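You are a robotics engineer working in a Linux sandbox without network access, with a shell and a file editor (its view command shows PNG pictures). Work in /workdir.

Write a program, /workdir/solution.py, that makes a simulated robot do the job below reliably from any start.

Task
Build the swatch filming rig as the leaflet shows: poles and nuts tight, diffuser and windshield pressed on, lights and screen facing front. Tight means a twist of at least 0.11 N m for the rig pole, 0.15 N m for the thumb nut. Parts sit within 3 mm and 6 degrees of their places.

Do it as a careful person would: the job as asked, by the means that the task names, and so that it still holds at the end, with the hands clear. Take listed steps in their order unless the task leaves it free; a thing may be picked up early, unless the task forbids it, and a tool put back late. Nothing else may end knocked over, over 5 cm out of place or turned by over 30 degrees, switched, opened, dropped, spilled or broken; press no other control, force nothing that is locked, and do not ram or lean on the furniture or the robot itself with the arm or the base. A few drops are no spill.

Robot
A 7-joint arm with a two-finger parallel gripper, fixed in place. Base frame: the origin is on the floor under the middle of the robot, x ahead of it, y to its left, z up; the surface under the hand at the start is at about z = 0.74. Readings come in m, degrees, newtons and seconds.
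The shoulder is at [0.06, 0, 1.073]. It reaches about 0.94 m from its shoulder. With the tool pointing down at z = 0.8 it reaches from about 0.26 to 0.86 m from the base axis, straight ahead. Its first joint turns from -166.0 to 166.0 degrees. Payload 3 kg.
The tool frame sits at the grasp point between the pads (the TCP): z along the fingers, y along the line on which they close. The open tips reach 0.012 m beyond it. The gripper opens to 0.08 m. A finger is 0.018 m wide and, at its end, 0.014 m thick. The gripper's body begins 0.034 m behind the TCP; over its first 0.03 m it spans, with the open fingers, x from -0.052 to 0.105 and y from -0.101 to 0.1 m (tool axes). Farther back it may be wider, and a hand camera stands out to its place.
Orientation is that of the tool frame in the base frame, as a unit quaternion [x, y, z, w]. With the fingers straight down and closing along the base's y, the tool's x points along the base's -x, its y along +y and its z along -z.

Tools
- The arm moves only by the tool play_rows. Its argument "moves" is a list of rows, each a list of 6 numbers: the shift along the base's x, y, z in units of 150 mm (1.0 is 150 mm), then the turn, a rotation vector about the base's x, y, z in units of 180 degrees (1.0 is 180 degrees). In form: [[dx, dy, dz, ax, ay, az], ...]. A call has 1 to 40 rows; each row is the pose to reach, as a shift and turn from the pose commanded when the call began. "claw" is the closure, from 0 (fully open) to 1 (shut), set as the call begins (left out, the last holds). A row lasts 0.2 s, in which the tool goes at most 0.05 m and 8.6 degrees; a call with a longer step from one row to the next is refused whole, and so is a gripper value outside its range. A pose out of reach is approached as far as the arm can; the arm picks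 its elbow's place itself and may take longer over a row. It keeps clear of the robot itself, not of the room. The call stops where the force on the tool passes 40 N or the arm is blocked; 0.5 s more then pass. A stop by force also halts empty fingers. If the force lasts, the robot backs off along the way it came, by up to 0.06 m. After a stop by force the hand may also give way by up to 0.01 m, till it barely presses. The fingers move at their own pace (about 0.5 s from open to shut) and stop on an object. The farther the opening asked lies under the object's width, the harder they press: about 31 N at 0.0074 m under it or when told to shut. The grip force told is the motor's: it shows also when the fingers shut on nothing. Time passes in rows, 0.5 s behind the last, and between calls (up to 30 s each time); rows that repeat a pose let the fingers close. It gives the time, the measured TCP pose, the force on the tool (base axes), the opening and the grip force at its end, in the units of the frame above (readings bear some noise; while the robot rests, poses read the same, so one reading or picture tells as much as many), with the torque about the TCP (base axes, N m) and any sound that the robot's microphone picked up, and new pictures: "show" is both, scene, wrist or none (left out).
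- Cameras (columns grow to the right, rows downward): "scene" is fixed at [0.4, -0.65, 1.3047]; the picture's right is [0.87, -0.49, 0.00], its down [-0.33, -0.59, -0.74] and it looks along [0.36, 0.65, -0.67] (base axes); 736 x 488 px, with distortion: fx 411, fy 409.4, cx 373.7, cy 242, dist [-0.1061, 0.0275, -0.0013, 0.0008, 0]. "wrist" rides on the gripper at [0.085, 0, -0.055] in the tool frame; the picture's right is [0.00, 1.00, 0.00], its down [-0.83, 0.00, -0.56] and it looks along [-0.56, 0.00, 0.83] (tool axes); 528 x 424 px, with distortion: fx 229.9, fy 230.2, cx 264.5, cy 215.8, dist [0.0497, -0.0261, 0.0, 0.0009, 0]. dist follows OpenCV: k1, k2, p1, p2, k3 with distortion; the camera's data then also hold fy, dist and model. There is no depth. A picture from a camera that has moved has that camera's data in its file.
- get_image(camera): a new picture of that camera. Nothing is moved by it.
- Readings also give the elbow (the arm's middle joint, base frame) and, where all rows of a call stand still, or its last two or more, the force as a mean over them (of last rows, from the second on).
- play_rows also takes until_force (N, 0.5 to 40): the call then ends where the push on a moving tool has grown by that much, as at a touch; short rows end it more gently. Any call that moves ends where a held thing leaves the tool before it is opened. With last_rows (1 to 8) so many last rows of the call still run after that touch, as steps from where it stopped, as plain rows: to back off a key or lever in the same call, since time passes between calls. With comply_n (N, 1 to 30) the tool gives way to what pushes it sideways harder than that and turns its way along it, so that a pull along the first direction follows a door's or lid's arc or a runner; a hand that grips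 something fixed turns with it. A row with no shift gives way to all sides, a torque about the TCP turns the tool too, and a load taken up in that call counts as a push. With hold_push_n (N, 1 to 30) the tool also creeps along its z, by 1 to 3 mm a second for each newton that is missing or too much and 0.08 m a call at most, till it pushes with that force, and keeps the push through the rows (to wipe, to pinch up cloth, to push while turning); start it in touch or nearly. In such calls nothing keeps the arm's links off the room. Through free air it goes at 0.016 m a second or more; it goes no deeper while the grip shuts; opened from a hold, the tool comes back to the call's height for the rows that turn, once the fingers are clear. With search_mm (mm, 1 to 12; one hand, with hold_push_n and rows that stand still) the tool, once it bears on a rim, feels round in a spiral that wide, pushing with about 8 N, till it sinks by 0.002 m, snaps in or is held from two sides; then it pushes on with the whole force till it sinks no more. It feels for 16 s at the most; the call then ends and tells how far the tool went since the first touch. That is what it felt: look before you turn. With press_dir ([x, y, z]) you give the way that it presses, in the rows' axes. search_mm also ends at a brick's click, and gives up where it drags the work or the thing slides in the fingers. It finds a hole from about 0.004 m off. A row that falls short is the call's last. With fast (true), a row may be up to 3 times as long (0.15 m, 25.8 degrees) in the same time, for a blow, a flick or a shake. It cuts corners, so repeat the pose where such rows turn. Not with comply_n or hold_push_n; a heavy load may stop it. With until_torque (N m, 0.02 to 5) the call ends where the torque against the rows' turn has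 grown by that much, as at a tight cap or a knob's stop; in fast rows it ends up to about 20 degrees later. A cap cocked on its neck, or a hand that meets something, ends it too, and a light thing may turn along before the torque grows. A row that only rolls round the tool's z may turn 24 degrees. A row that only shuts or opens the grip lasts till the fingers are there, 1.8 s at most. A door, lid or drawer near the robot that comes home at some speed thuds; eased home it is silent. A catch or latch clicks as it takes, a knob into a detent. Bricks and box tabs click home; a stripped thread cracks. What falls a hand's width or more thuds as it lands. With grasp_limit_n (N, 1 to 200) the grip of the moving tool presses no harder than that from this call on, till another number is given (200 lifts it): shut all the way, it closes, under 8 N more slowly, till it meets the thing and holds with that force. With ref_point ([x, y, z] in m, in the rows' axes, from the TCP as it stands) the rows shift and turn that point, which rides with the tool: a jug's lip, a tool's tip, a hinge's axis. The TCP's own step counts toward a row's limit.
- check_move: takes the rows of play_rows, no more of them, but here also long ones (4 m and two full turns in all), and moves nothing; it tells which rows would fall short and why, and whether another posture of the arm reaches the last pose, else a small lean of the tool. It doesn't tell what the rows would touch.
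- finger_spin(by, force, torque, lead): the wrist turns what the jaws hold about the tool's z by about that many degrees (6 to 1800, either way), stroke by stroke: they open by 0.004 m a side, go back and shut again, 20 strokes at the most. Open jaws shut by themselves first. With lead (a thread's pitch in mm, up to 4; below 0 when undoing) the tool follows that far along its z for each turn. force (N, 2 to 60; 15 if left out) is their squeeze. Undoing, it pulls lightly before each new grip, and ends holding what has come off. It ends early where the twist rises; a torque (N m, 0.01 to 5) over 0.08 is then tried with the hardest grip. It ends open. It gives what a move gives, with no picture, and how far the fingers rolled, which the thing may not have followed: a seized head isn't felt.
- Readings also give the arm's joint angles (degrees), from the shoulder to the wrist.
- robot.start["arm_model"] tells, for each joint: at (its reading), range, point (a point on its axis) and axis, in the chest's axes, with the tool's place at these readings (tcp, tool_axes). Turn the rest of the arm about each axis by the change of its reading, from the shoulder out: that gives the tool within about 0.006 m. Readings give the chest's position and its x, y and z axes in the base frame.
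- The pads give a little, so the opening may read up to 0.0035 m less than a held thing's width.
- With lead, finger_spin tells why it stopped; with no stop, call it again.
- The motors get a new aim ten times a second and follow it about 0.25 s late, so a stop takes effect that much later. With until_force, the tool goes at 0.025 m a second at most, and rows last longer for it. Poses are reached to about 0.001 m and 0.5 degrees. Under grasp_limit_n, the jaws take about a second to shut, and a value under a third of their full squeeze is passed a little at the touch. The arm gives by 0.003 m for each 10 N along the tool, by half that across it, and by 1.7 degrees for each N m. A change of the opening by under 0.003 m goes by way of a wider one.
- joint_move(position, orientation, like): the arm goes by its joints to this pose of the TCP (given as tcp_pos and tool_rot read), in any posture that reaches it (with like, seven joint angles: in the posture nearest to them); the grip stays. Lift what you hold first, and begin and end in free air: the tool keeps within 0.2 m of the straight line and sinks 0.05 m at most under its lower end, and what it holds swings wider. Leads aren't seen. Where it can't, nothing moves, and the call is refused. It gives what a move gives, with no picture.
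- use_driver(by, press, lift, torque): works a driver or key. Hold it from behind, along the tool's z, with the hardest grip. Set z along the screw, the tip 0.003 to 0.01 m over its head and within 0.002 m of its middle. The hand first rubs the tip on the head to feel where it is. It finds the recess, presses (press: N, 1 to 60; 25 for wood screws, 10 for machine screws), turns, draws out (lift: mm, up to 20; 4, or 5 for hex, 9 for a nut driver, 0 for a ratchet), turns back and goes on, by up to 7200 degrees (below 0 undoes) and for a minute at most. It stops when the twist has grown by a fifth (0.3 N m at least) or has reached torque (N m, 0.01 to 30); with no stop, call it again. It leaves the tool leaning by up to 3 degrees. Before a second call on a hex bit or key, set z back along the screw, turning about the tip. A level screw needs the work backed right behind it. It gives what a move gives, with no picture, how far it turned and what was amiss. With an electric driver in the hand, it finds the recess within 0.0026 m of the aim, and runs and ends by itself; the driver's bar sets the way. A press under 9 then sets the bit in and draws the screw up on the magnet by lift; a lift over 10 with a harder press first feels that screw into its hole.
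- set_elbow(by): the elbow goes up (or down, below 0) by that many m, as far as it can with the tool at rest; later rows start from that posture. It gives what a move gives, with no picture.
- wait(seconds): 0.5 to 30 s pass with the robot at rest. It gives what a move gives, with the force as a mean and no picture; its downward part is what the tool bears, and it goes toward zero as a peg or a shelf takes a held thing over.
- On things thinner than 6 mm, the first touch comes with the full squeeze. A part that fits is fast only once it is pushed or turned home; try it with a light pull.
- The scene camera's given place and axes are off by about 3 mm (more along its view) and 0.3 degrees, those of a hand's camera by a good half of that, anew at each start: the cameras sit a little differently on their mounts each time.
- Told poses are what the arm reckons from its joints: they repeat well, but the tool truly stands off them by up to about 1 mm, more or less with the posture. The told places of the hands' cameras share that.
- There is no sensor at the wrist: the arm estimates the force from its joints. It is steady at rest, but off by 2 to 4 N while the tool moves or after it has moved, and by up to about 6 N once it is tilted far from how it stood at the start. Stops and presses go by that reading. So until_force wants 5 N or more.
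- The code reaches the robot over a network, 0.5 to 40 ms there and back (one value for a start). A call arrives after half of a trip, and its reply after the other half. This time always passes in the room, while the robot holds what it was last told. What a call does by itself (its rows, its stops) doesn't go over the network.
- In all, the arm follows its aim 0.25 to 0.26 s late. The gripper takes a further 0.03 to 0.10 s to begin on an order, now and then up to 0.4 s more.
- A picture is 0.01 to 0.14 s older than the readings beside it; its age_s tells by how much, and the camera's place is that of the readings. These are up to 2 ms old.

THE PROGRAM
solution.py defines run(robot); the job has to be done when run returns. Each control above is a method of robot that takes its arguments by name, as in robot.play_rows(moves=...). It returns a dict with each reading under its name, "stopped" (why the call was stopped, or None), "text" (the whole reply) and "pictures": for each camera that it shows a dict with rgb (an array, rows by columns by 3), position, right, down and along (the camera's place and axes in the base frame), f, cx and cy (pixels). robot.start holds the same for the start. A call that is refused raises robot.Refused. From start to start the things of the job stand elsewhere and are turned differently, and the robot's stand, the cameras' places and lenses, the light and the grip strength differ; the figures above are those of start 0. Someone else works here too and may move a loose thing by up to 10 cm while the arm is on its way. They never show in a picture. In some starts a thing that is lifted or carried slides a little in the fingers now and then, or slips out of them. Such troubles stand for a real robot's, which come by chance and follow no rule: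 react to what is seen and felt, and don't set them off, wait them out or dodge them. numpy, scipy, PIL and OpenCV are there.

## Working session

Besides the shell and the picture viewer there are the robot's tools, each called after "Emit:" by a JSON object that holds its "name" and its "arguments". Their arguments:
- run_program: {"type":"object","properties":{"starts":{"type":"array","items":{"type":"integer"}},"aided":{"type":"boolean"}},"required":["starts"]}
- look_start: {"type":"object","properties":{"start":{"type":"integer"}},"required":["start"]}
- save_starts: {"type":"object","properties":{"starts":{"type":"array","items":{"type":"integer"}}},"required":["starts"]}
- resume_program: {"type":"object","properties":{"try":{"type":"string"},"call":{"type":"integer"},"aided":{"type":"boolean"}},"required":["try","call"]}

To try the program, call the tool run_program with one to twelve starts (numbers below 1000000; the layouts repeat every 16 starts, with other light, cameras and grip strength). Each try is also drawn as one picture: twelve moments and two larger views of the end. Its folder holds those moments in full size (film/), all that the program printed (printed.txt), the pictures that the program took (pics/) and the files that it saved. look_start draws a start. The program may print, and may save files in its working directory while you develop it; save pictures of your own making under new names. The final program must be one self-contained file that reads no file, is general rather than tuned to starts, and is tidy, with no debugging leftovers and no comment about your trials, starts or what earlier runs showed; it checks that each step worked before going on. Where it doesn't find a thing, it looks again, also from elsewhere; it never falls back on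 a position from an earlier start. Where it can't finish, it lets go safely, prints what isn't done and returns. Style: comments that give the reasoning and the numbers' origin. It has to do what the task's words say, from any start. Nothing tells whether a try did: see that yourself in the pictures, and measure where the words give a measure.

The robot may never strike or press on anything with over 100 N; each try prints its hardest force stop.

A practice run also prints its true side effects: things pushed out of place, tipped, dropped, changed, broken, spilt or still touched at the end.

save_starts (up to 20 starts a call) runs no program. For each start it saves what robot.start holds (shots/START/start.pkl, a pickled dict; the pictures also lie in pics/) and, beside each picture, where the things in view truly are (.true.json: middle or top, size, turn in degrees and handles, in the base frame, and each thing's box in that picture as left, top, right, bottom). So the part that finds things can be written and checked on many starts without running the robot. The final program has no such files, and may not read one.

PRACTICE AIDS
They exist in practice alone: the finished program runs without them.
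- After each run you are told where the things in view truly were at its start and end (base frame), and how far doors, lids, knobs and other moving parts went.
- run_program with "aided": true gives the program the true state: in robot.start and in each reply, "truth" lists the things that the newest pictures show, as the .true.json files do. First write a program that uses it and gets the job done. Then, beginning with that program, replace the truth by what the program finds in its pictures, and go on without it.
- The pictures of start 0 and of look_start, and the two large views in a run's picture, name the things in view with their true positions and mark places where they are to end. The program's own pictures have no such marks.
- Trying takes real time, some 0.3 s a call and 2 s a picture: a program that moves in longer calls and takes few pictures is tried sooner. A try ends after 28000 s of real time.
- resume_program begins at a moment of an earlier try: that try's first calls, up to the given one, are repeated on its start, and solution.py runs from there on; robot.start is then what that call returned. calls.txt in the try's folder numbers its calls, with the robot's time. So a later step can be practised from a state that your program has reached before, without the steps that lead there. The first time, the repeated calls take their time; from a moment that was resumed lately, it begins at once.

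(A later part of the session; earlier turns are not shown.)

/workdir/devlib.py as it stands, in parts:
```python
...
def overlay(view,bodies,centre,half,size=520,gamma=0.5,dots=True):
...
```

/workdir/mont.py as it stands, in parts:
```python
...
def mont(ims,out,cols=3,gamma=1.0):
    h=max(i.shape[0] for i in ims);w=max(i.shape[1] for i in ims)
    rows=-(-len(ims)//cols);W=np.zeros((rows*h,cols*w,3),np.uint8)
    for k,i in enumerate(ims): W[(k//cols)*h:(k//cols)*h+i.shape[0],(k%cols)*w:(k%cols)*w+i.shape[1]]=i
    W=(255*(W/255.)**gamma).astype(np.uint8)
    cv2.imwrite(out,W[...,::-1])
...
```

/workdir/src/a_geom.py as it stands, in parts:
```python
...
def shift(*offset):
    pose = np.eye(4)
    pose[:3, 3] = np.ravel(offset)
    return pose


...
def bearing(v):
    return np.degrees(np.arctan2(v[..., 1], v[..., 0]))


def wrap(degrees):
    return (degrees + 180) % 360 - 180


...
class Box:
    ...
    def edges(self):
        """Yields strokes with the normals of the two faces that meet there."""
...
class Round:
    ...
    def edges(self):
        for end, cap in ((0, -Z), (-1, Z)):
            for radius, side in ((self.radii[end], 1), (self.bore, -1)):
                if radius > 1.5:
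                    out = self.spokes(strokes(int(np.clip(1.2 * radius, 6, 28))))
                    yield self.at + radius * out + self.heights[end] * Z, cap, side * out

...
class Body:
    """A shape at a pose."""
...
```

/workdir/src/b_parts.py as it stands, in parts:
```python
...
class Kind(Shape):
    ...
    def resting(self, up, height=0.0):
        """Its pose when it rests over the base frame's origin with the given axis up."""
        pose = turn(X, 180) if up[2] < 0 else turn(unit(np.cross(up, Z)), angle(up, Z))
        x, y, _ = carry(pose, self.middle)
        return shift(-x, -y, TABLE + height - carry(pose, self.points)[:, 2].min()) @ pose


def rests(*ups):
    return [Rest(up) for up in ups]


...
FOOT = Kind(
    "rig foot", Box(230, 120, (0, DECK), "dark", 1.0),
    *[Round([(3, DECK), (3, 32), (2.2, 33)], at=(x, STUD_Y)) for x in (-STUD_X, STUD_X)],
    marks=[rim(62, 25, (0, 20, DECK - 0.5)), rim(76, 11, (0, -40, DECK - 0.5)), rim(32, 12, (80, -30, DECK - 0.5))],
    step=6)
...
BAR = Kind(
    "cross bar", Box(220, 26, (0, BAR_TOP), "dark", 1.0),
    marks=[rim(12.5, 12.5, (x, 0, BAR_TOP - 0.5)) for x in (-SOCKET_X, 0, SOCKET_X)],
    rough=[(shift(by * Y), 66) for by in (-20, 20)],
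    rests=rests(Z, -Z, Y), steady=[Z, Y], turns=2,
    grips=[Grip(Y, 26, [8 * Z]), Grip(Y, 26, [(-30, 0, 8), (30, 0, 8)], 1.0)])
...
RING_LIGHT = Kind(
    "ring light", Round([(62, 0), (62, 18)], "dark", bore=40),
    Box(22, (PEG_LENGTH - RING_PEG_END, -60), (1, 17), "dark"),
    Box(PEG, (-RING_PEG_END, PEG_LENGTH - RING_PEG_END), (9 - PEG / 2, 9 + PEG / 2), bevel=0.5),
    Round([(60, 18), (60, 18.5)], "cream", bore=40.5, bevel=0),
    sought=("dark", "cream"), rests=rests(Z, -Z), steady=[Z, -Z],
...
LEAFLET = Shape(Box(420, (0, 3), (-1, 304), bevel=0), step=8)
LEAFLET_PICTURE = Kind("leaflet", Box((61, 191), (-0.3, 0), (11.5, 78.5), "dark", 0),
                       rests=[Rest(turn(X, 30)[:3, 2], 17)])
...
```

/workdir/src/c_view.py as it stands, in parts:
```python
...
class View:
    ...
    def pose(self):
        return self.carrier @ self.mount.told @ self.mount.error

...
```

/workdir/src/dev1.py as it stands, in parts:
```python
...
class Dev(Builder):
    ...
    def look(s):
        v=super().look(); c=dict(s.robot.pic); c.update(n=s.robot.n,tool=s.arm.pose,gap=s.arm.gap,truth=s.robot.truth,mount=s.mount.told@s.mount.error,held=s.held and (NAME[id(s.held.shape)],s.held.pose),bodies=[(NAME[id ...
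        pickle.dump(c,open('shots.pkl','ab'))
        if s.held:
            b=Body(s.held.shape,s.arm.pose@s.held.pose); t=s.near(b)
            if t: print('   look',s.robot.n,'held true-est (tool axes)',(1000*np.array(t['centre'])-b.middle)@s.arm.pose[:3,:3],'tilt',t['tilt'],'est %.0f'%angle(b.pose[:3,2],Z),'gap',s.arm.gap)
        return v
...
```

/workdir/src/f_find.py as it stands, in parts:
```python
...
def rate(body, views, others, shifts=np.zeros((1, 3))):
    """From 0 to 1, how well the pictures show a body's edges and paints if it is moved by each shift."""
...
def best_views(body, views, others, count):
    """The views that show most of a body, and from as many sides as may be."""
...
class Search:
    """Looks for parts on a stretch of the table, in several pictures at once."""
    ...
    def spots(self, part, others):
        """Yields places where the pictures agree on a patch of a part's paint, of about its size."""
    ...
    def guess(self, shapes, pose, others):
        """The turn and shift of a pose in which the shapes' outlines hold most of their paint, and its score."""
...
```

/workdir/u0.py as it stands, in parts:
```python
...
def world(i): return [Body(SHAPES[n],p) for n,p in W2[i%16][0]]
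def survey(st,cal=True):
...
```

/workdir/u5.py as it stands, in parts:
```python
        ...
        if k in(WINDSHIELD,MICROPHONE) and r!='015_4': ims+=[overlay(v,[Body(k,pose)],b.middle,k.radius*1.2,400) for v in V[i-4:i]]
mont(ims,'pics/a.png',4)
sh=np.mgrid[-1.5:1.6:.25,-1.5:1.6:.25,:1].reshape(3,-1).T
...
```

View /workdir/start0/pics/000_scene.png

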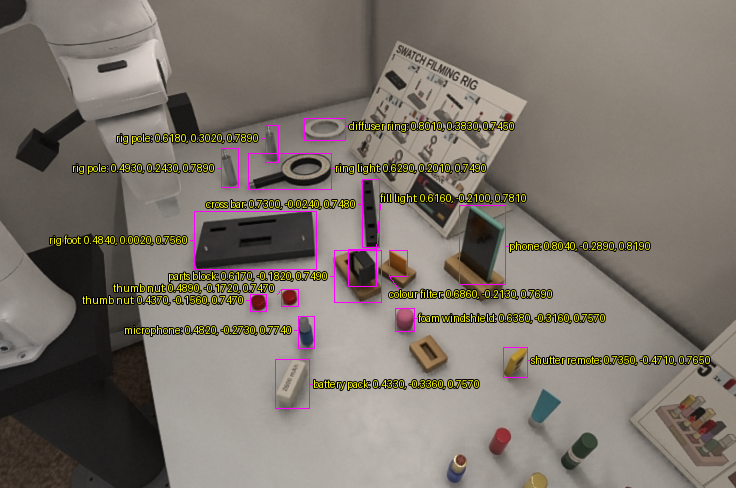

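```bash
cd /workdir && cat devlib.py mont.py | head -80; cat > u7.py <<'E'
from u0 import *
ims=[]
for st in map(int,sys.argv[1:]):
    A=survey(st)
    for v in A:
        if v.tag in('scene','high'):
            im=(np.clip(v.rgb*.8,0,1)**.8*255).astype(np.uint8); im=cv2.resize(im,(528,424)); cv2.putText(im,f'{st} {v.tag}',(4,16),0,.5,(0,255,0)); ims.append(im)
mont(ims,'pics/a.png',5,0.62)
E
python3 u7.py 19 25 24
```

```text
import pickle,sys
def load(*parts):
    g={}
    exec(compile(''.join(open(f'/workdir/src/{p}.py').read() for p in parts),'sol','exec'),g); return g
import numpy as np,cv2
def overlay(view,bodies,centre,half,size=520,gamma=0.5,dots=True):
    c=view.project(np.array(centre,float)[None])[0]; h=half*view.focal[0]/np.linalg.norm(view.eye-centre); s=size/(2*h)
    M=np.array([[s,0,size/2-s*c[0]],[0,s,size/2-s*c[1]]])
    im=cv2.warpAffine((np.clip(view.rgb*0.85,0,1)**gamma*255).astype(np.uint8),M,(size,size),flags=cv2.INTER_CUBIC)
    for b in bodies:
        Ti=np.linalg.inv(b.pose); p,a,_,o=b.shape.outline(Ti[:3,:3]@view.eye+Ti[:3,3]); p=p@b.pose[:3,:3].T+b.pose[:3,3]
        ok=view.sees(p).all(1)
        for st,oo,k in zip(view.project(p),o,ok):
            for u in st:
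                if k: cv2.circle(im,tuple(int(round(x*16)) for x in M@[u[0],u[1],1]),14,(255,0,0) if oo else (0,255,0),-1,cv2.LINE_AA,4)
    return im
def loadall(p):
    f=open(p,'rb');o=[]
    while 1:
        try:o.append(pickle.load(f))
        except EOFError:return o
import glob
SURV={int(p.split('start')[1].split('/')[0]):p for p in glob.glob('/workdir/runs/01[01]_*/shots.pkl')}
import pickle,numpy as np,cv2,sys
def mont(ims,out,cols=3,gamma=1.0):
    h=max(i.shape[0] for i in ims);w=max(i.shape[1] for i in ims)
    rows=-(-len(ims)//cols);W=np.zeros((rows*h,cols*w,3),np.uint8)
    for k,i in enumerate(ims): W[(k//cols)*h:(k//cols)*h+i.shape[0],(k%cols)*w:(k%cols)*w+i.shape[1]]=i
    W=(255*(W/255.)**gamma).astype(np.uint8)
    cv2.imwrite(out,W[...,::-1])
def up(i,f): return cv2.resize(np.ascontiguousarray(i),None,fx=f,fy=f,interpolation=cv2.INTER_CUBIC if f>1 else cv2.INTER_AREA)
from scipy.spatial.transform import Rotation as Rot
def proj(c,P):
    R=np.array([c['right'],c['down'],c['along']]);q=(P-c['position'])@R.T
    x=q[...,0]/q[...,2];y=q[...,1]/q[...,2];k1,k2,p1,p2,k3=c['dist'];r=x*x+y*y;g=1+r*(k1+r*(k2+r*k3))
    return np.stack([(x*g+2*p1*x*y+p2*(r+2*x*x))*c['f']+c['cx'],(y*g+p1*(r+2*y*y)+2*p2*x*y)*c['fy']+c['cy']],-1)
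def ortho(c,o,ex,ey,xr,yr,s=5,grid=10):
    X,Y=np.meshgrid(np.arange(xr[0],xr[1],1/s),np.arange(yr[0],yr[1],1/s))
    P=np.array(o)+X[...,None]*np.array(ex)/1000+Y[...,None]*np.array(ey)/1000
    im=cv2.remap(c['rgb'],proj(c,P).astype(np.float32),None,cv2.INTER_CUBIC)
    for x in range(int(np.ceil(xr[0]/grid))*grid,xr[1],grid):
        for y in range(int(np.ceil(yr[0]/grid))*grid,yr[1],grid):
            cv2.drawMarker(im,(int((x-xr[0])*s),int((y-yr[0])*s)),(0,255,0),0,5)
        cv2.putText(im,str(x),(int((x-xr[0])*s)-8,12),0,0.35,(0,255,255))
    for y in range(int(np.ceil(yr[0]/grid))*grid,yr[1],grid): cv2.putText(im,str(y),(0,int((y-yr[0])*s)+4),0,0.35,(0,255,255))
    return im
```

View /workdir/pics/a.png

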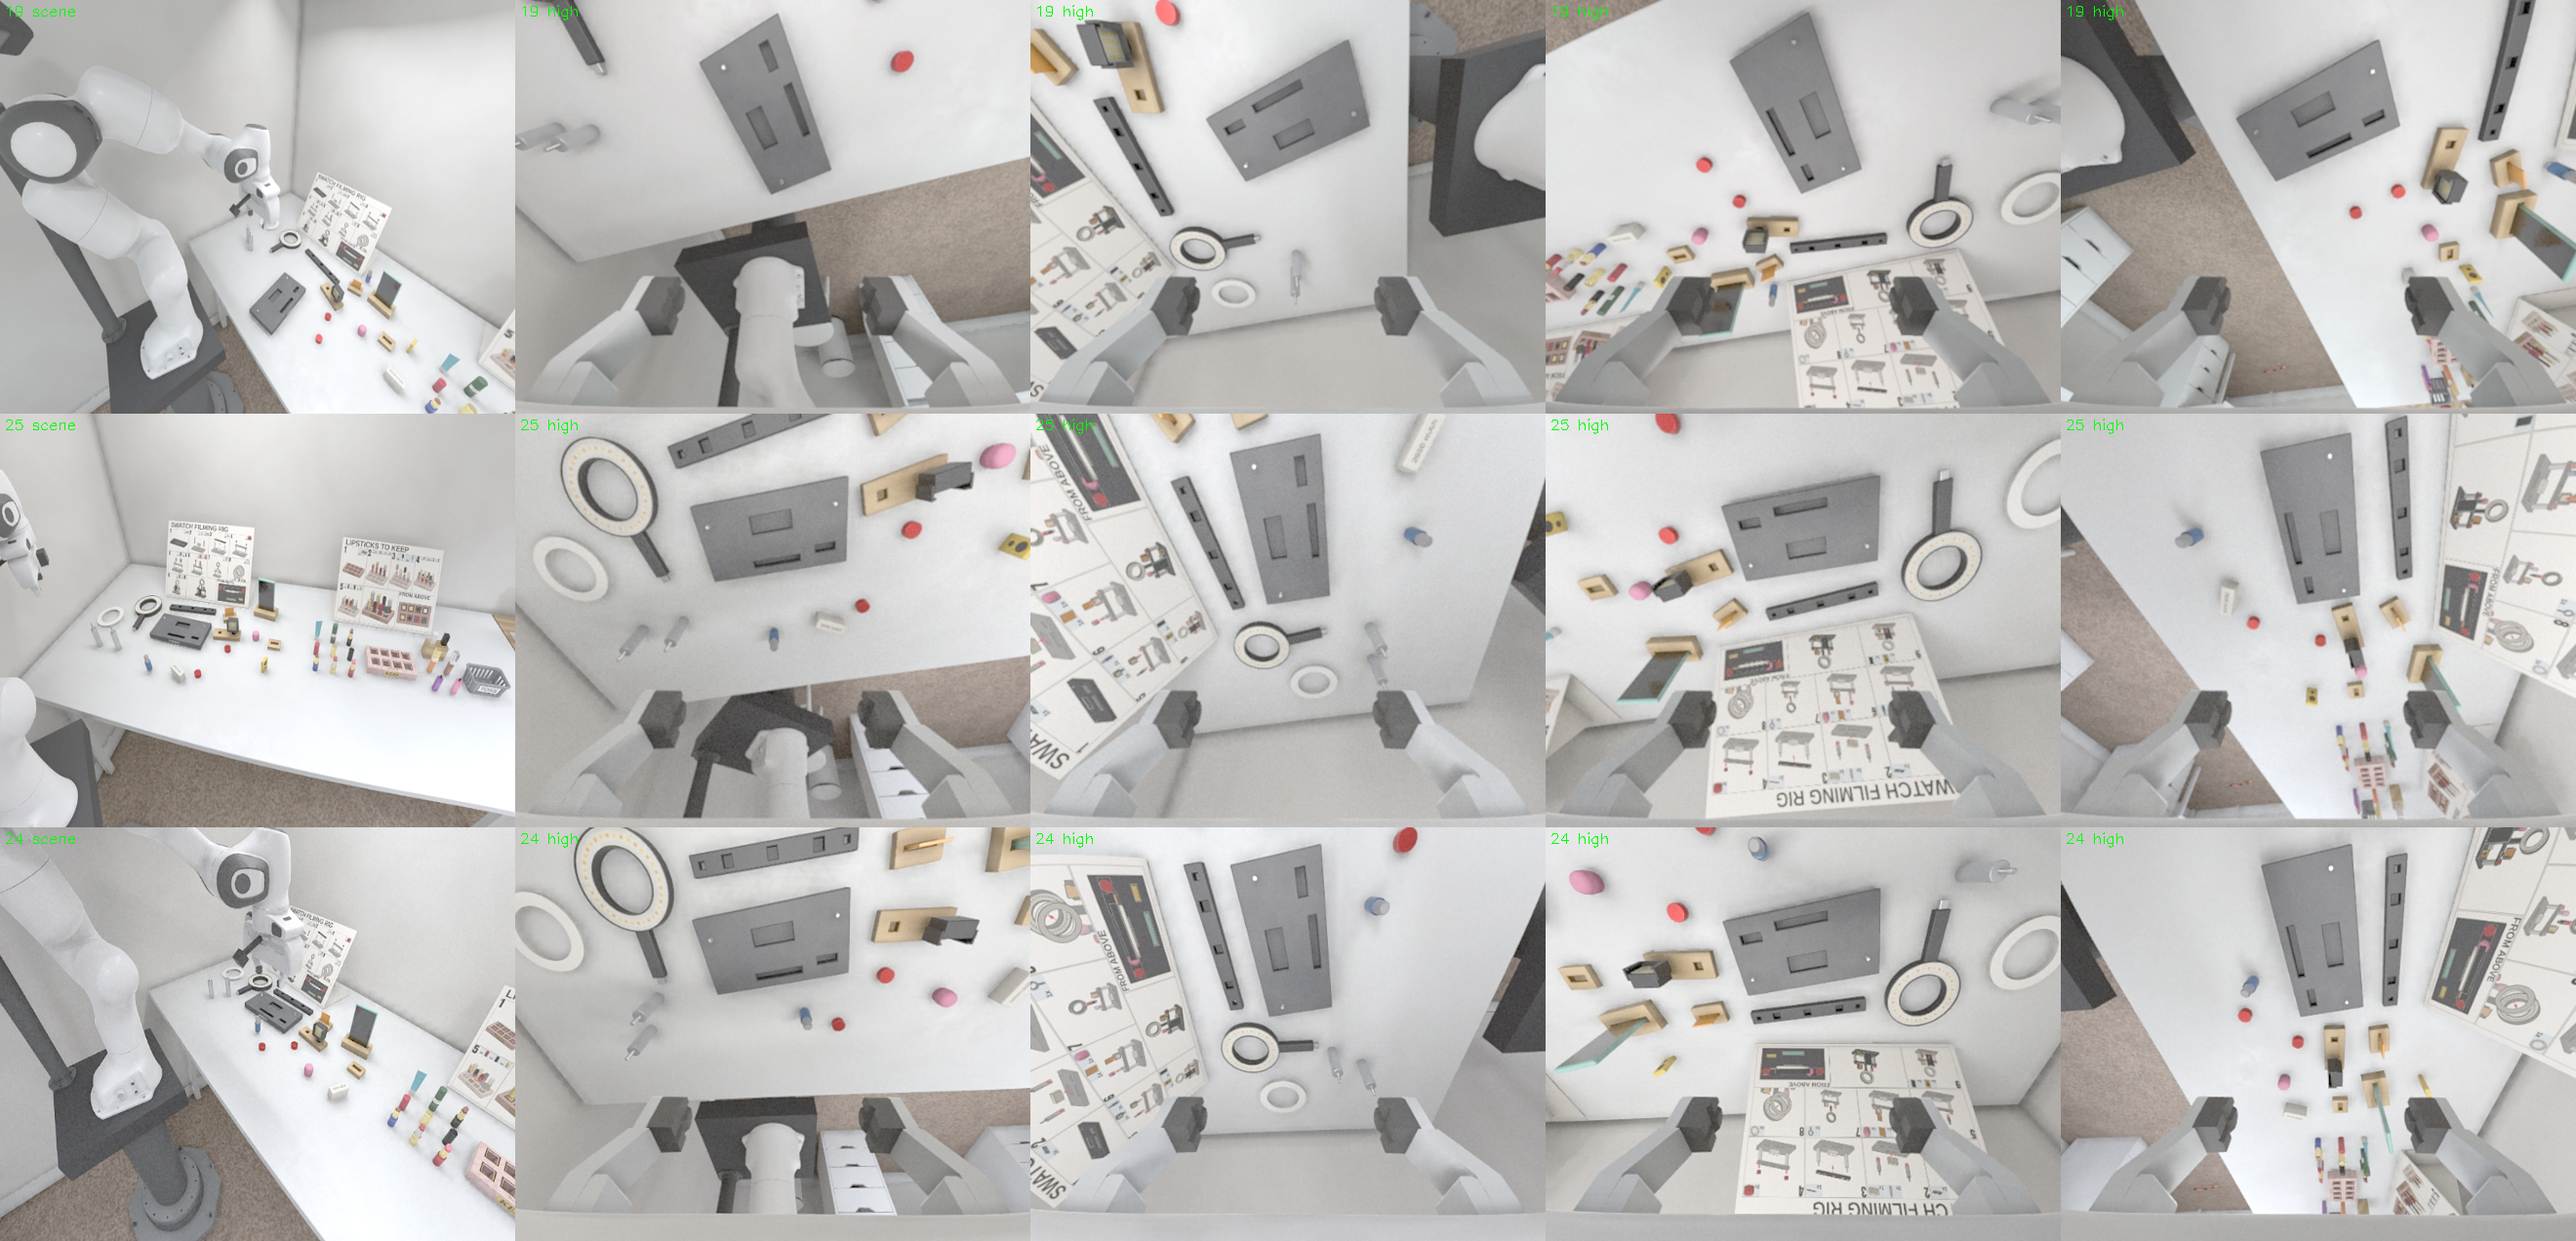

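```bash
cd /workdir && cat > u8.py <<'E'
from u0 import *
ims=[]
for st in (19,25,16):
    A=survey(st); V=[v for v in A if v.tag in('start','around','high')]; B=world(st)
    L=[b for b in B if b.shape is LEAFLET][0]; P=Body(LEAFLET_PICTURE,L.pose)
    S=Search(V,P.middle,200)
    bv=best_views(P,V,[],6)
    print(st,rate(P,bv,[]),[v.tag for v in bv],P.middle,[ (s-P.middle)[:2] for s in itertools.islice(S.spots(Body(LEAFLET_PICTURE,LEAFLET_PICTURE.resting(*LEAFLET_PICTURE.rests[0][:2])),[b for b in B if b.shape in(FOOT,BAR,RING_LIGHT)]),4)])
    for v in bv[:3]: ims.append(overlay(v,[P],P.middle,110,330,1))
mont(ims,'pics/a.png',3,0.8)
E
python3 u8.py
```

```text
19 [0.29] ['high', 'around', 'high', 'start', 'around', 'high'] [ 825.08 -194.27  780.55] [array([-15.,  30.]), array([35., -5.]), array([-200.,  -95.]), array([-150.,  120.])]
25 [0.28] ['high', 'high', 'start', 'high', 'around'] [839.68 418.49 780.55] [array([ -80., -200.]), array([-25.,  15.]), array([ 20., -10.]), array([ 135., -160.])]
16 [0.28] ['high', 'start', 'high', 'around', 'high'] [842.31 -91.51 780.55] [array([-15.,  25.]), array([  0., -25.]), array([ -30., -200.]), array([45.,  0.])]
```

View /workdir/pics/a.png

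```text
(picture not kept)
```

```bash
cd /workdir && cat > u8.py <<'E'
from u0 import *
for st in (19,25,16):
    A=survey(st); V=[v for v in A if v.tag in('start','around','high')]; B=world(st)
    L=[b for b in B if b.shape is LEAFLET][0]; P=Body(LEAFLET_PICTURE,L.pose)
    S=Search(V,P.middle,200); O=[b for b in B if b.shape in(FOOT,BAR,RING_LIGHT)]
    R=LEAFLET_PICTURE.resting(*LEAFLET_PICTURE.rests[0][:2]); print(R.round(2)[:3].tolist(),bearing(L.pose[:3,0]),len(LEAFLET_PICTURE.points),len(LEAFLET_PICTURE.edges[0]))
    for s in [P.middle*(X+Y),*itertools.islice(S.spots(Body(LEAFLET_PICTURE,R),O),4)]:
        sc,g=S.guess([LEAFLET_PICTURE],shift(s)@R,O); print(st,(s-P.middle)[:2],'%.2f'%sc,Body(LEAFLET_PICTURE,g).middle-P.middle,wrap(bearing(g[:3,0])-bearing(L.pose[:3,0])).round())
E
python3 u8.py
```

```text
[[1.0, 0.0, 0.0, -126.0], [0.0, 0.87, 0.5, -22.37], [0.0, -0.5, 0.87, 747.04]] -89.0 1432 64
19 [0. 0.] 0.42 [-0.   16.25  5.54] 41.0
19 [-15.  30.] 0.42 [-6.87 21.87  5.54] 41.0
19 [35. -5.] 0.42 [-5.63 19.38  5.54] 41.0
19 [-200.  -95.] 0.31 [-224.38  -78.75    5.54] -103.0
19 [-150.  120.] 0.34 [-158.13  111.87    5.54] 173.0
[[1.0, 0.0, 0.0, -126.0], [0.0, 0.87, 0.5, -22.37], [0.0, -0.5, 0.87, 747.04]] -45.0 1432 64
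25 [0. 0.] 0.39 [-0.    0.    5.54] 9.0
25 [ -80. -200.] 0.31 [ -55.62 -191.87    5.54] -147.0
25 [-25.  15.] 0.40 [-0.62 -1.25  5.54] 9.0
25 [ 20. -10.] 0.38 [-4.38  6.25  5.54] 9.0
25 [ 135. -160.] 0.44 [ 175.63 -168.13    5.54] 21.0
[[1.0, 0.0, 0.0, -126.0], [0.0, 0.87, 0.5, -22.37], [0.0, -0.5, 0.87, 747.04]] -88.0 1432 64
16 [0. 0.] 0.41 [ 0.   -0.    5.54] 4.0
16 [-15.  25.] 0.42 [1.25 0.62 5.54] 4.0
16 [  0. -25.] 0.39 [ 0.   -0.62  5.54] 4.0
16 [ -30. -200.] 0.32 [  10.63 -200.      5.54] 64.0
16 [45.  0.] 0.38 [ 4.37 -0.    5.54] 4.0
```

```bash
cd /workdir && ls runs | tr '\n' ' '; for f in runs/01[2-7]*/printed.txt; do echo "== $f"; grep -E "^ pick|held true-est" $f | sed 's/held true-est (tool axes)//; s/  */ /g' | awk '/pick/{printf "\n%s %s %s: ",$2,$3,$8; next}{gsub(/look [0-9]+ /,""); gsub(/gap.*/,""); gsub(/tilt/,"t"); gsub(/est/,"e"); printf "%s|",$0}' | cut -c1-170; echo; done 2>/dev/null | head -130
```

```text
002_start13 003_start0 004_start0 005_start1 006_start1 007_start1 008_start1 009_start1 009_start17 010_start16 010_start18 011_start17 011_start19 011_start20 011_start21 011_start22 011_start23 011_start24 011_start25 011_start26 011_start28 011_start29 011_start30 012_start0 012_start13 012_start2 012_start4 013_start4 014_start4 015_start1 015_start13 015_start2 015_start4 016_start13 017_start13 == runs/012_start0/printed.txt

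battery pack 15:  [ 1.09 -0.37 -0.72] t 0 e 0 | [ 1.2 0.59 -1.31] t 0 e 0 | [ 1.16 -0.62 -0.81] t 0 e 0 | [ 1.29 -0.08 -0.66] t 0 e 0 | [ 1.28 0.07 -0.57] t 0 e 0 |
rig pole 0:  [0.31 0.45 0.18] t 1 e 0 | [ 95.75 292.71 80.4 ] t 0 e 0 | [ 96.64 293.01 43.77] t 0 e 0 | [ 96.68 292.4 36.05] t 0 e 0 | [ 96.23 293.08 16.71] t 0 e 0 |
rig pole 0:  [ 0.25 0.07 -0.07] t 1 e 0 |

== runs/012_start13/printed.txt

battery pack 0:  [ 0.79 0.33 -1.1 ] t 0 e 0 | [ 1.57 0.97 -0.29] t 0 e 0 | [ 1.74 0.79 -0.4 ] t 0 e 0 | [ 1.51 0.34 -1.3 ] t 0 e 0 | [ 1.28 0.33 -0.7 ] t 0 e 0 |
rig pole 0:  [-1.27 0.06 0.16] t 0 e 0 | [-0.98 0.49 0.56] t 0 e 0 | [-0.81 0.53 0.46] t 0 e 0 | [-1.29 -0.17 0.16] t 0 e 0 | [-1.36 -0.26 0.26] t 0 e 0 |
rig pole 0:  [ 0.11 0.09 -0.07] t 0 e 0 | [0.61 0.71 0.73] t 0 e 0 | [-0.18 0.97 0.73] t 0 e 0 | [0.14 0.39 0.13] t 1 e 1 | [0.43 0.48 0.13] t 0 e 1 |
cross bar 0:  [ 1.37 -0.03 -0.57] t 0 e 0 | [-0.61 -0.76 -0.37] t 0 e 0 | [-0.4 -1.19 0.23] t 0 e 0 | [-0.07 -0.79 -0.57] t 0 e 0 | [-0.06 -0.69 0.03] t 0 e 0 |
thumb nut 0:  [ 0.1 -0.04 -0.86] t 0 e 0 | [ 0.62 0.46 -0.57] t 0 e 0 | [-0.19 0.73 -1.07] t 0 e 0 | [-0.03 0.47 -0.46] t 0 e 0 | [ 0.09 0.31 -0.86] t 0 e 0 |
thumb nut 0:  [ 1.91 0.65 -1.57] t 0 e 0 | [ 2.04 -0.63 -0.98] t 0 e 0 | [ 1.86 -0.86 -0.48] t 0 e 0 | [ 1.49 -0.68 -0.08] t 0 e 0 | [ 1.57 -0.89 -1.18] t 0 e 0 |
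fill light 7:  [-0.71 1.13 0.48] t 0 e 0 | [ 0.71 -0.37 0.81] t 1 e 0 | [ 0.08 -0.8 1.28] t 0 e 0 | [ 0.27 -1.11 1.25] t 0 e 0 | [ 0.8 -0.6 0.98] t 0 e 0 |
microphone 235 w:  [ 0.88 -0.51 0.35] t 0 e 0 | [ 1.08 0.9 -0.12] t 0 e 0 | [0.85 1.03 0.13] t 0 e 0 | [1.29 0.62 0.25] t 0 e 0 | [1.54 0.78 0.42] t 0 e 0 |
colour filter 15:  [-5.1 -0.09 1.52] t 0 e 0 | [-6.43 -0.35 2.41] t 0 e 0 | [-5.74 -0.52 2.74] t 0 e 0 | [-6.28 -1.25 2.67] t 0 e 0 | [-6.11 -0.63 2.43] t 0 e 0 |

== runs/012_start2/printed.txt

battery pack 0:  [ 1.41 -0.49 -0.22] t 0 e 0 | [ 0.96 -0.05 -0.12] t 0 e 0 | [ 1.2 -0. 0.48] t 0 e 0 | [ 1.56 0.15 -0.72] t 0 e 0 | [ 1.21 0.05 -0.22] t 0 e 0 |
rig pole 0:  [-0.25 -0.36 0.14] t 0 e 0 | [0.78 0.45 0.04] t 0 e 0 | [0.86 0.73 0.24] t 0 e 0 | [0.99 0.4 0.54] t 0 e 0 | [ 0.56 -0.55 0.24] t 0 e 0 |
rig pole 0:  [ 0.36 -0.37 -0.15] t 1 e 0 | [ 0.51 0.64 -0.05] t 1 e 0 | [1.45 0.69 0.56] t 1 e 0 | [0.96 0.15 0.56] t 1 e 0 | [1.5 0.59 0.25] t 0 e 0 |
cross bar 22:  [ 0.72 -0.23 0.17] t 0 e 0 | [-0.07 0.03 -0.38] t 0 e 0 | [-0.41 0.02 0.03] t 0 e 0 | [ 0.09 -0.1 -0.74] t 0 e 0 | [0.47 0.16 0.28] t 0 e 0 |
thumb nut 0:  [ 0.56 -0.71 -1.01] t 1 e 0 | [ 0.66 1.17 -0.71] t 1 e 0 | [ 0.88 0.18 -0.81] t 1 e 0 | [ 0.48 -0.14 -0.61] t 1 e 0 | [ 1. 0.47 -0.81] t 0 e 0 |
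thumb nut 0:  [ 1.57 -0.93 -0.9 ] t 1 e 0 | [ 2.06 -0.07 -0.89] t 1 e 0 | [ 2.19 -0.1 -0.29] t 1 e 0 | [ 2.44 0.41 -0.89] t 1 e 0 | [ 1.53 0.16 -0.49] t 0 e 0 |
fill light 0:  [-0.73 0.07 0.54] t 0 e 0 | [-0.06 -0.87 0.42] t 0 e 0 | [ 0.34 -0.84 0.83] t 0 e 0 | [ 0.03 -1.02 0.62] t 0 e 0 | [-0.58 -0.51 0.92] t 0 e 0 |
microphone 239 w:  [ 0.97 -0.06 0.73] t 0 e 0 | [0.52 0.19 0.82] t 0 e 0 | [0.6 0.14 0.42] t 0 e 0 | [ 0.22 -0.2 0.92] t 0 e 0 | [ 0.3 -0.23 0.72] t 0 e 0 |
colour filter 23:  [-3.42 0.41 1.56] t 1 e 0 | [-3.38 0.17 1.33] t 0 e 0 | [-2.88 0.25 1.88] t 0 e 0 | [-2.76 0.54 1.52] t 0 e 0 | [-2.75 0.18 1.63] t 0 e 0 |

== runs/012_start4/printed.txt

battery pack 0:  [ 1.39 -0.23 -0.99] t 0 e 0 | [ 2.07 -0.85 -1.19] t 0 e 0 | [ 1.11 0.14 -0.49] t 0 e 0 | [ 1.45 -0.22 -0.18] t 0 e 0 | [ 1.41 -0.1 -0.68] t 0 e 0 |
rig pole 0:  [-0.24 -0.47 0.02] t 1 e 0 | [-0.12 -0.24 0.72] t 1 e 0 | [ 0.22 -1.1 -0.28] t 1 e 0 | [-0.06 -0.37 0.32] t 1 e 0 | [0.1 0.1 0.02] t 0 e 0 |
rig pole 0:  [ 0.08 -0.61 0.19] t 1 e 0 | [ 0.43 -0.24 0.49] t 1 e 0 | [ 0.41 -0.14 0.49] t 1 e 0 | [0.17 0.41 0.79] t 1 e 0 | [ 0.01 0.17 -0.01] t 1 e 0 |

== runs/013_start4/printed.txt

== runs/014_start4/printed.txt

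== runs/015_start1/printed.txt

battery pack 38:  [ 0.37 -0.6 -0.3 ] t 0 e 0 |

== runs/015_start13/printed.txt

battery pack 0:  [ 0.1 0.48 -0.87] t 0 e 0 | [ 1.84 0.66 -1.07] t 0 e 0 | [ 1.88 0.75 -0.67] t 0 e 0 | [ 1.57 0.56 -0.67] t 0 e 0 | [ 1.25 0.82 -0.67] t 0 e 0 |
rig pole 0:  [-0.39 -0.18 0.23] t 0 e 0 | [-0.73 1.16 0.43] t 0 e 0 | [-0.78 0.88 0.23] t 0 e 0 | [-0.5 1.15 0.13] t 0 e 0 |
rig pole 0:  [-0.93 0.14 0.95] t 0 e 0 | [ 0.78 -0.29 1.15] t 0 e 0 | [0.07 0.42 1.35] t 0 e 0 | [0.47 0.44 0.45] t 0 e 0 |
cross bar 0:  [ 1.37 0.25 -0.54] t 0 e 0 | [-0. -0.43 -0.34] t 0 e 0 | [-0.02 0.01 -0.34] t 0 e 0 | [-0.29 -0.53 -0.24] t 0 e 0 | [-0.38 -0.49 -0.24] t 0 e 0 |
thumb nut 0:  [ 0.27 -0.13 -1.09] t 0 e 0 | [ 0.33 -0.28 -0.08] t 0 e 0 | [-0.21 -0.27 -0.38] t 0 e 0 | [ 0.14 -0.37 -0.78] t 0 e 0 |
thumb nut 0:  [ 1.28 0.2 -1.33] t 0 e 0 | [ 0.95 1.03 -0.33] t 0 e 0 | [ 0.47 0.88 -0.13] t 0 e 0 | [ 0.57 0.67 -0.82] t 0 e 0 |
fill light 7:  [-0.58 0.33 0.32] t 0 e 0 | [ 0.95 -0.55 1.22] t 0 e 0 | [ 1.22 -0.34 0.48] t 0 e 0 | [ 0.21 -0.73 0.91] t 0 e 0 | [0.45 0.04 0.88] t 0 e 0 |
microphone 249 w:  [0.62 0.62 0.55] t 0 e 0 | [0.54 1.14 0.73] t 0 e 0 | [0.9 0.52 0.42] t 0 e 0 | [0.76 0.59 0.59] t 0 e 0 | [1.03 0.62 0.67] t 0 e 0 |
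colour filter 15:  [-0.1 0.25 0.03] t 0 e 0 | [-1.08 -0.75 1.32] t 0 e 0 | [-1.49 -1.12 0.91] t 0 e 0 | [-1.29 -0.66 0.86] t 0 e 0 | [-1.5 -1.08 1.22] t 0 e 0 | [-1.39 -0
foam windshield 0:  [-2.44 -0.26 -0.43] t 1 e 0 | [-0.81 1.08 -0.84] t 1 e 0 | [-0.94 1.38 -0.74] t 1 e 0 | [-1.35 0.53 -0.64] t 1 e 0 | [-1.37 0.73 -0.64] t 1 e 0 |
ring light 15:  [-2.04 -0.58 -1.61] t 0 e 0 | [-0.75 1.05 -1.02] t 90 e 90 | [-1.25 0.01 -0.9 ] t 90 e 90 | [-0.65 1.12 -1.04] t 90 e 90 | [-0.61 0.24 -1.2 ] t 90 e 90 |
diffuser ring 15:  [-1. 1.01 0.78] t 0 e 0 | [-0.59 1.65 0.77] t 90 e 90 | [-0.69 1.65 0.77] t 90 e 90 | [-1.22 1.62 0.96] t 90 e 90 |
shutter remote 0: 

== runs/015_start2/printed.txt

battery pack 15:  [ 1.62 -0.19 -0.05] t 0 e 0 | [ 1.53 -0.23 -0.28] t 0 e 0 | [1.07 0.54 0.43] t 0 e 0 | [ 1.12 -0.1 0.13] t 0 e 0 | [ 1.04 -0.04 0.11] t 0 e 0 |
rig pole 0:  [-0.16 -0.59 0.18] t 0 e 0 | [0.4 0.23 1.19] t 0 e 0 | [ 0.51 -0.08 -0.02] t 0 e 0 | [0.43 0.13 0.38] t 0 e 0 |
rig pole 0:  [ 0.23 -0.45 -0.05] t 0 e 0 | [-0.3 0.31 -0.35] t 0 e 0 | [ 0.33 -0.15 0.75] t 0 e 0 | [ 0.06 -0.56 0.15] t 0 e 0 |
cross bar 8:  [ 1.16 0.25 -0.06] t 0 e 0 | [ 0.81 -0.3 0.09] t 0 e 0 | [ 1.76 0.03 -0.41] t 0 e 0 | [ 1.56 -0.4 0.26] t 0 e 0 | [ 1.56 -0.4 0.26] t 0 e 0 |
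thumb nut 0:  [ 1.07 -0.32 -1.31] t 1 e 0 | [ 2.17 -0.01 -0.6 ] t 1 e 0 | [ 2.13 0.57 -0.7 ] t 1 e 0 | [ 0.86 0.18 -1.41] t 2 e 0 | [ 0.39 0.53 -1.51] t 3 e 0 |
thumb nut 0:  [ 1.83 -0.55 -1.04] t 0 e 0 | [ 2.07 0.06 -1.35] t 1 e 0 | [ 1.84 0.51 -1.45] t 1 e 0 | [ 2.07 -0.16 -1.35] t 1 e 0 | [ 1.21 0.42 -1.34] t 1 e 0 | [ 1.55 0.
fill light 0:  [ 0.47 -0.21 0.66] t 0 e 0 | [ 0.48 -0.46 0.17] t 0 e 0 | [ 0.15 -0.5 0.67] t 0 e 0 | [ 0.75 -0.16 0.67] t 0 e 0 | [0.73 0.12 0.67] t 0 e 0 |
microphone 255 w:  [1.11 0.48 0.92] t 0 e 0 | [-0.39 0.21 0.82] t 0 e 0 | [-0.15 0.07 1.02] t 0 e 0 | [-0.41 0.2 1.02] t 0 e 0 | [-0.37 0.29 1.02] t 0 e 0 |
colour filter 23:  [-0.53 0.41 0.12] t 1 e 0 | [-0.07 -0.54 0.15] t 0 e 0 | [-0.33 -0.06 0.15] t 0 e 0 | [-0.65 -0.28 0.5 ] t 0 e 0 | [-0.23 0.38 0.33] t 0 e 0 |
foam windshield 0:  [-0.56 0.38 -0.41] t 0 e 0 | [-0.35 -0.36 -0.61] t 0 e 0 | [-0.47 -0.07 -0.61] t 0 e 0 | [-0.58 0.12 -0.51] t 0 e 0 | [-0.62 -0.78 -0.51] t 0 e 0 |
ring light 15:  [-0.34 -0.57 -2.02] t 0 e 0 | [ 0.16 -0.34 -1.56] t 90 e 90 | [-0.18 0.15 -1.77] t 90 e 90 | [-0.03 0.42 -1.44] t 90 e 90 | [ 0.11 0.43 -1.33] t 90 e 90 |
diffuser ring 22:  [-1.13 0.19 0.52] t 0 e 0 | [-1.49 -0.46 1.33] t 90 e 90 | [-1.91 -0.4 1.62] t 90 e 90 | [-1.32 -1.25 1.16] t 90 e 90 |
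shutter remote 52:  [ 0.28 0.45 -0.19] t 0 e 0 | [ 0.83 -0.09 0.51] t 0 e 0 | [ 0.69 0.28 -0.48] t 0 e 0 | [0.58 0.38 0.03] t 0 e 0 | [0.67 0.25 0.15] t 0 e 0 |
phone 455 w:  [ 0.08 -0.79 -0.7 ] t 0 e 0 |

== runs/015_start4/printed.txt

battery pack 7:  [-0.27 0.72 -1.06] t 0 e 0 | [ 1.65 0.23 -0.81] t 0 e 0 | [ 0.81 -0.43 -1.02] t 0 e 0 | [ 0.64 -0.61 -0.84] t 0 e 0 | [ 0.74 -0.64 -0.83] t 0 e 0 |
rig pole 0:  [ 0.38 -0.93 0.15] t 0 e 0 | [ 0.05 -0.04 0.55] t 0 e 0 | [-0.59 0.81 1.16] t 0 e 0 | [-0.58 -0.5 0.55] t 0 e 0 |
rig pole 0:  [ 0.07 -0.8 0.08] t 0 e 0 | [0.92 0.36 0.99] t 0 e 0 | [0.79 0.19 0.08] t 0 e 0 | [0.87 0.11 0.08] t 0 e 0 |
cross bar 7:  [ 0.84 -0.53 0.21] t 0 e 0 | [ 1.11 -0.59 0.32] t 0 e 0 | [ 0.74 -0.01 -0.13] t 0 e 0 | [0.59 0.11 0.59] t 0 e 0 | [ 0.24 -0.83 0.61] t 0 e 0 |
thumb nut 0:  [ 0.78 0.24 -0.62] t 0 e 0 | [ 0.55 0.65 -0.03] t 0 e 0 | [ 0.55 0.87 -0.63] t 0 e 0 | [ 0.3 -0.03 -0.53] t 0 e 0 |
thumb nut 8:  [ 0.97 1.05 -1.05] t 0 e 0 | [1.56 0.61 1.79] t 1 e 0 | [ 1.89 -0.01 0.95] t 0 e 0 |
thumb nut 0:  [ 0.93 0.14 -0.75] t 0 e 0 | [ 0.54 0.22 -0.65] t 0 e 0 | [ 0.47 0.42 -0.34] t 0 e 0 | [ 0.68 0.21 -0.85] t 0 e 0 |
fill light 0:  [-0.32 -0.36 0.42] t 0 e 0 | [ 0.36 -0.49 0.72] t 0 e 0 | [ 0.26 -0.46 0.32] t 0 e 0 | [ 0.32 -0.26 0.82] t 0 e 0 | [ 0.32 -0.26 0.82] t 0 e 0 |
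microphone 267 w:  [1.11 0.42 1.08] t 0 e 0 | [ 0.84 -0.46 0.85] t 0 e 0 | [ 0.83 -0.74 0.63] t 0 e 0 | [ 0.03 -0.24 1.06] t 0 e 0 | [ 0.24 -0.2 1.15] t 0 e 0 |
colour filter 7:  [-0.74 0.78 -0.67] t 0 e 0 | [-0.56 0.69 -0.65] t 0 e 0 | [ 0.55 0.31 -0.31] t 0 e 0 | [-0.65 0.17 -0.45] t 0 e 0 | [-0.57 0.06 -0.64] t 0 e 0 | [-0.79 
foam windshield 7:  [-0.68 0.05 -0.56] t 0 e 0 | [ 0.5 -0.4 -0.51] t 0 e 0 | [-0.18 0.18 -0.8 ] t 0 e 0 | [ 0.48 -0.71 -0.62] t 0 e 0 | [ 0.58 -0.69 -0.6 ] t 0 e 0 |
ring light 15:  [-0.05 0.08 -1.92] t 0 e 0 | [-1.4 -0.42 -0.57] t 90 e 90 | [-0.3 -0.48 -0.42] t 90 e 90 | [-0.13 -0.5 -0.71] t 90 e 90 | [-0.15 0.35 -0.52] t 90 e 90 |
diffuser ring 15:  [-1. 0.83 0.2 ] t 0 e 0 | [-1.67 0.77 0.25] t 90 e 90 | [-1.06 1.21 0.49] t 90 e 90 | [-1. 0.63 0.73] t 89 e 90 |
shutter remote 0: 

== runs/016_start13/printed.txt

diffuser ring 15:  [-0.6 0. 0.48] t 0 e 0 | [-0.55 1.77 1.08] t 90 e 90 | [-0.51 0.8 1.44] t 90 e 90 | [-0.74 1.65 1.49] t 89 e 89 | [-0.11 1.18 0.73] t 88 e 88 | [-0.41 

== runs/017_start13/printed.txt

diffuser ring 15:  [-2.19 0.59 0.8 ] t 0 e 0 | [-0.78 2.18 1.17] t 90 e 90 | [-0.81 1.9 0.98] t 90 e 90 | [-1.03 1.59 1.01] t 89 e 89 | [-1.58 0.78 1.22] t 88 e 88 | [-1.
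```

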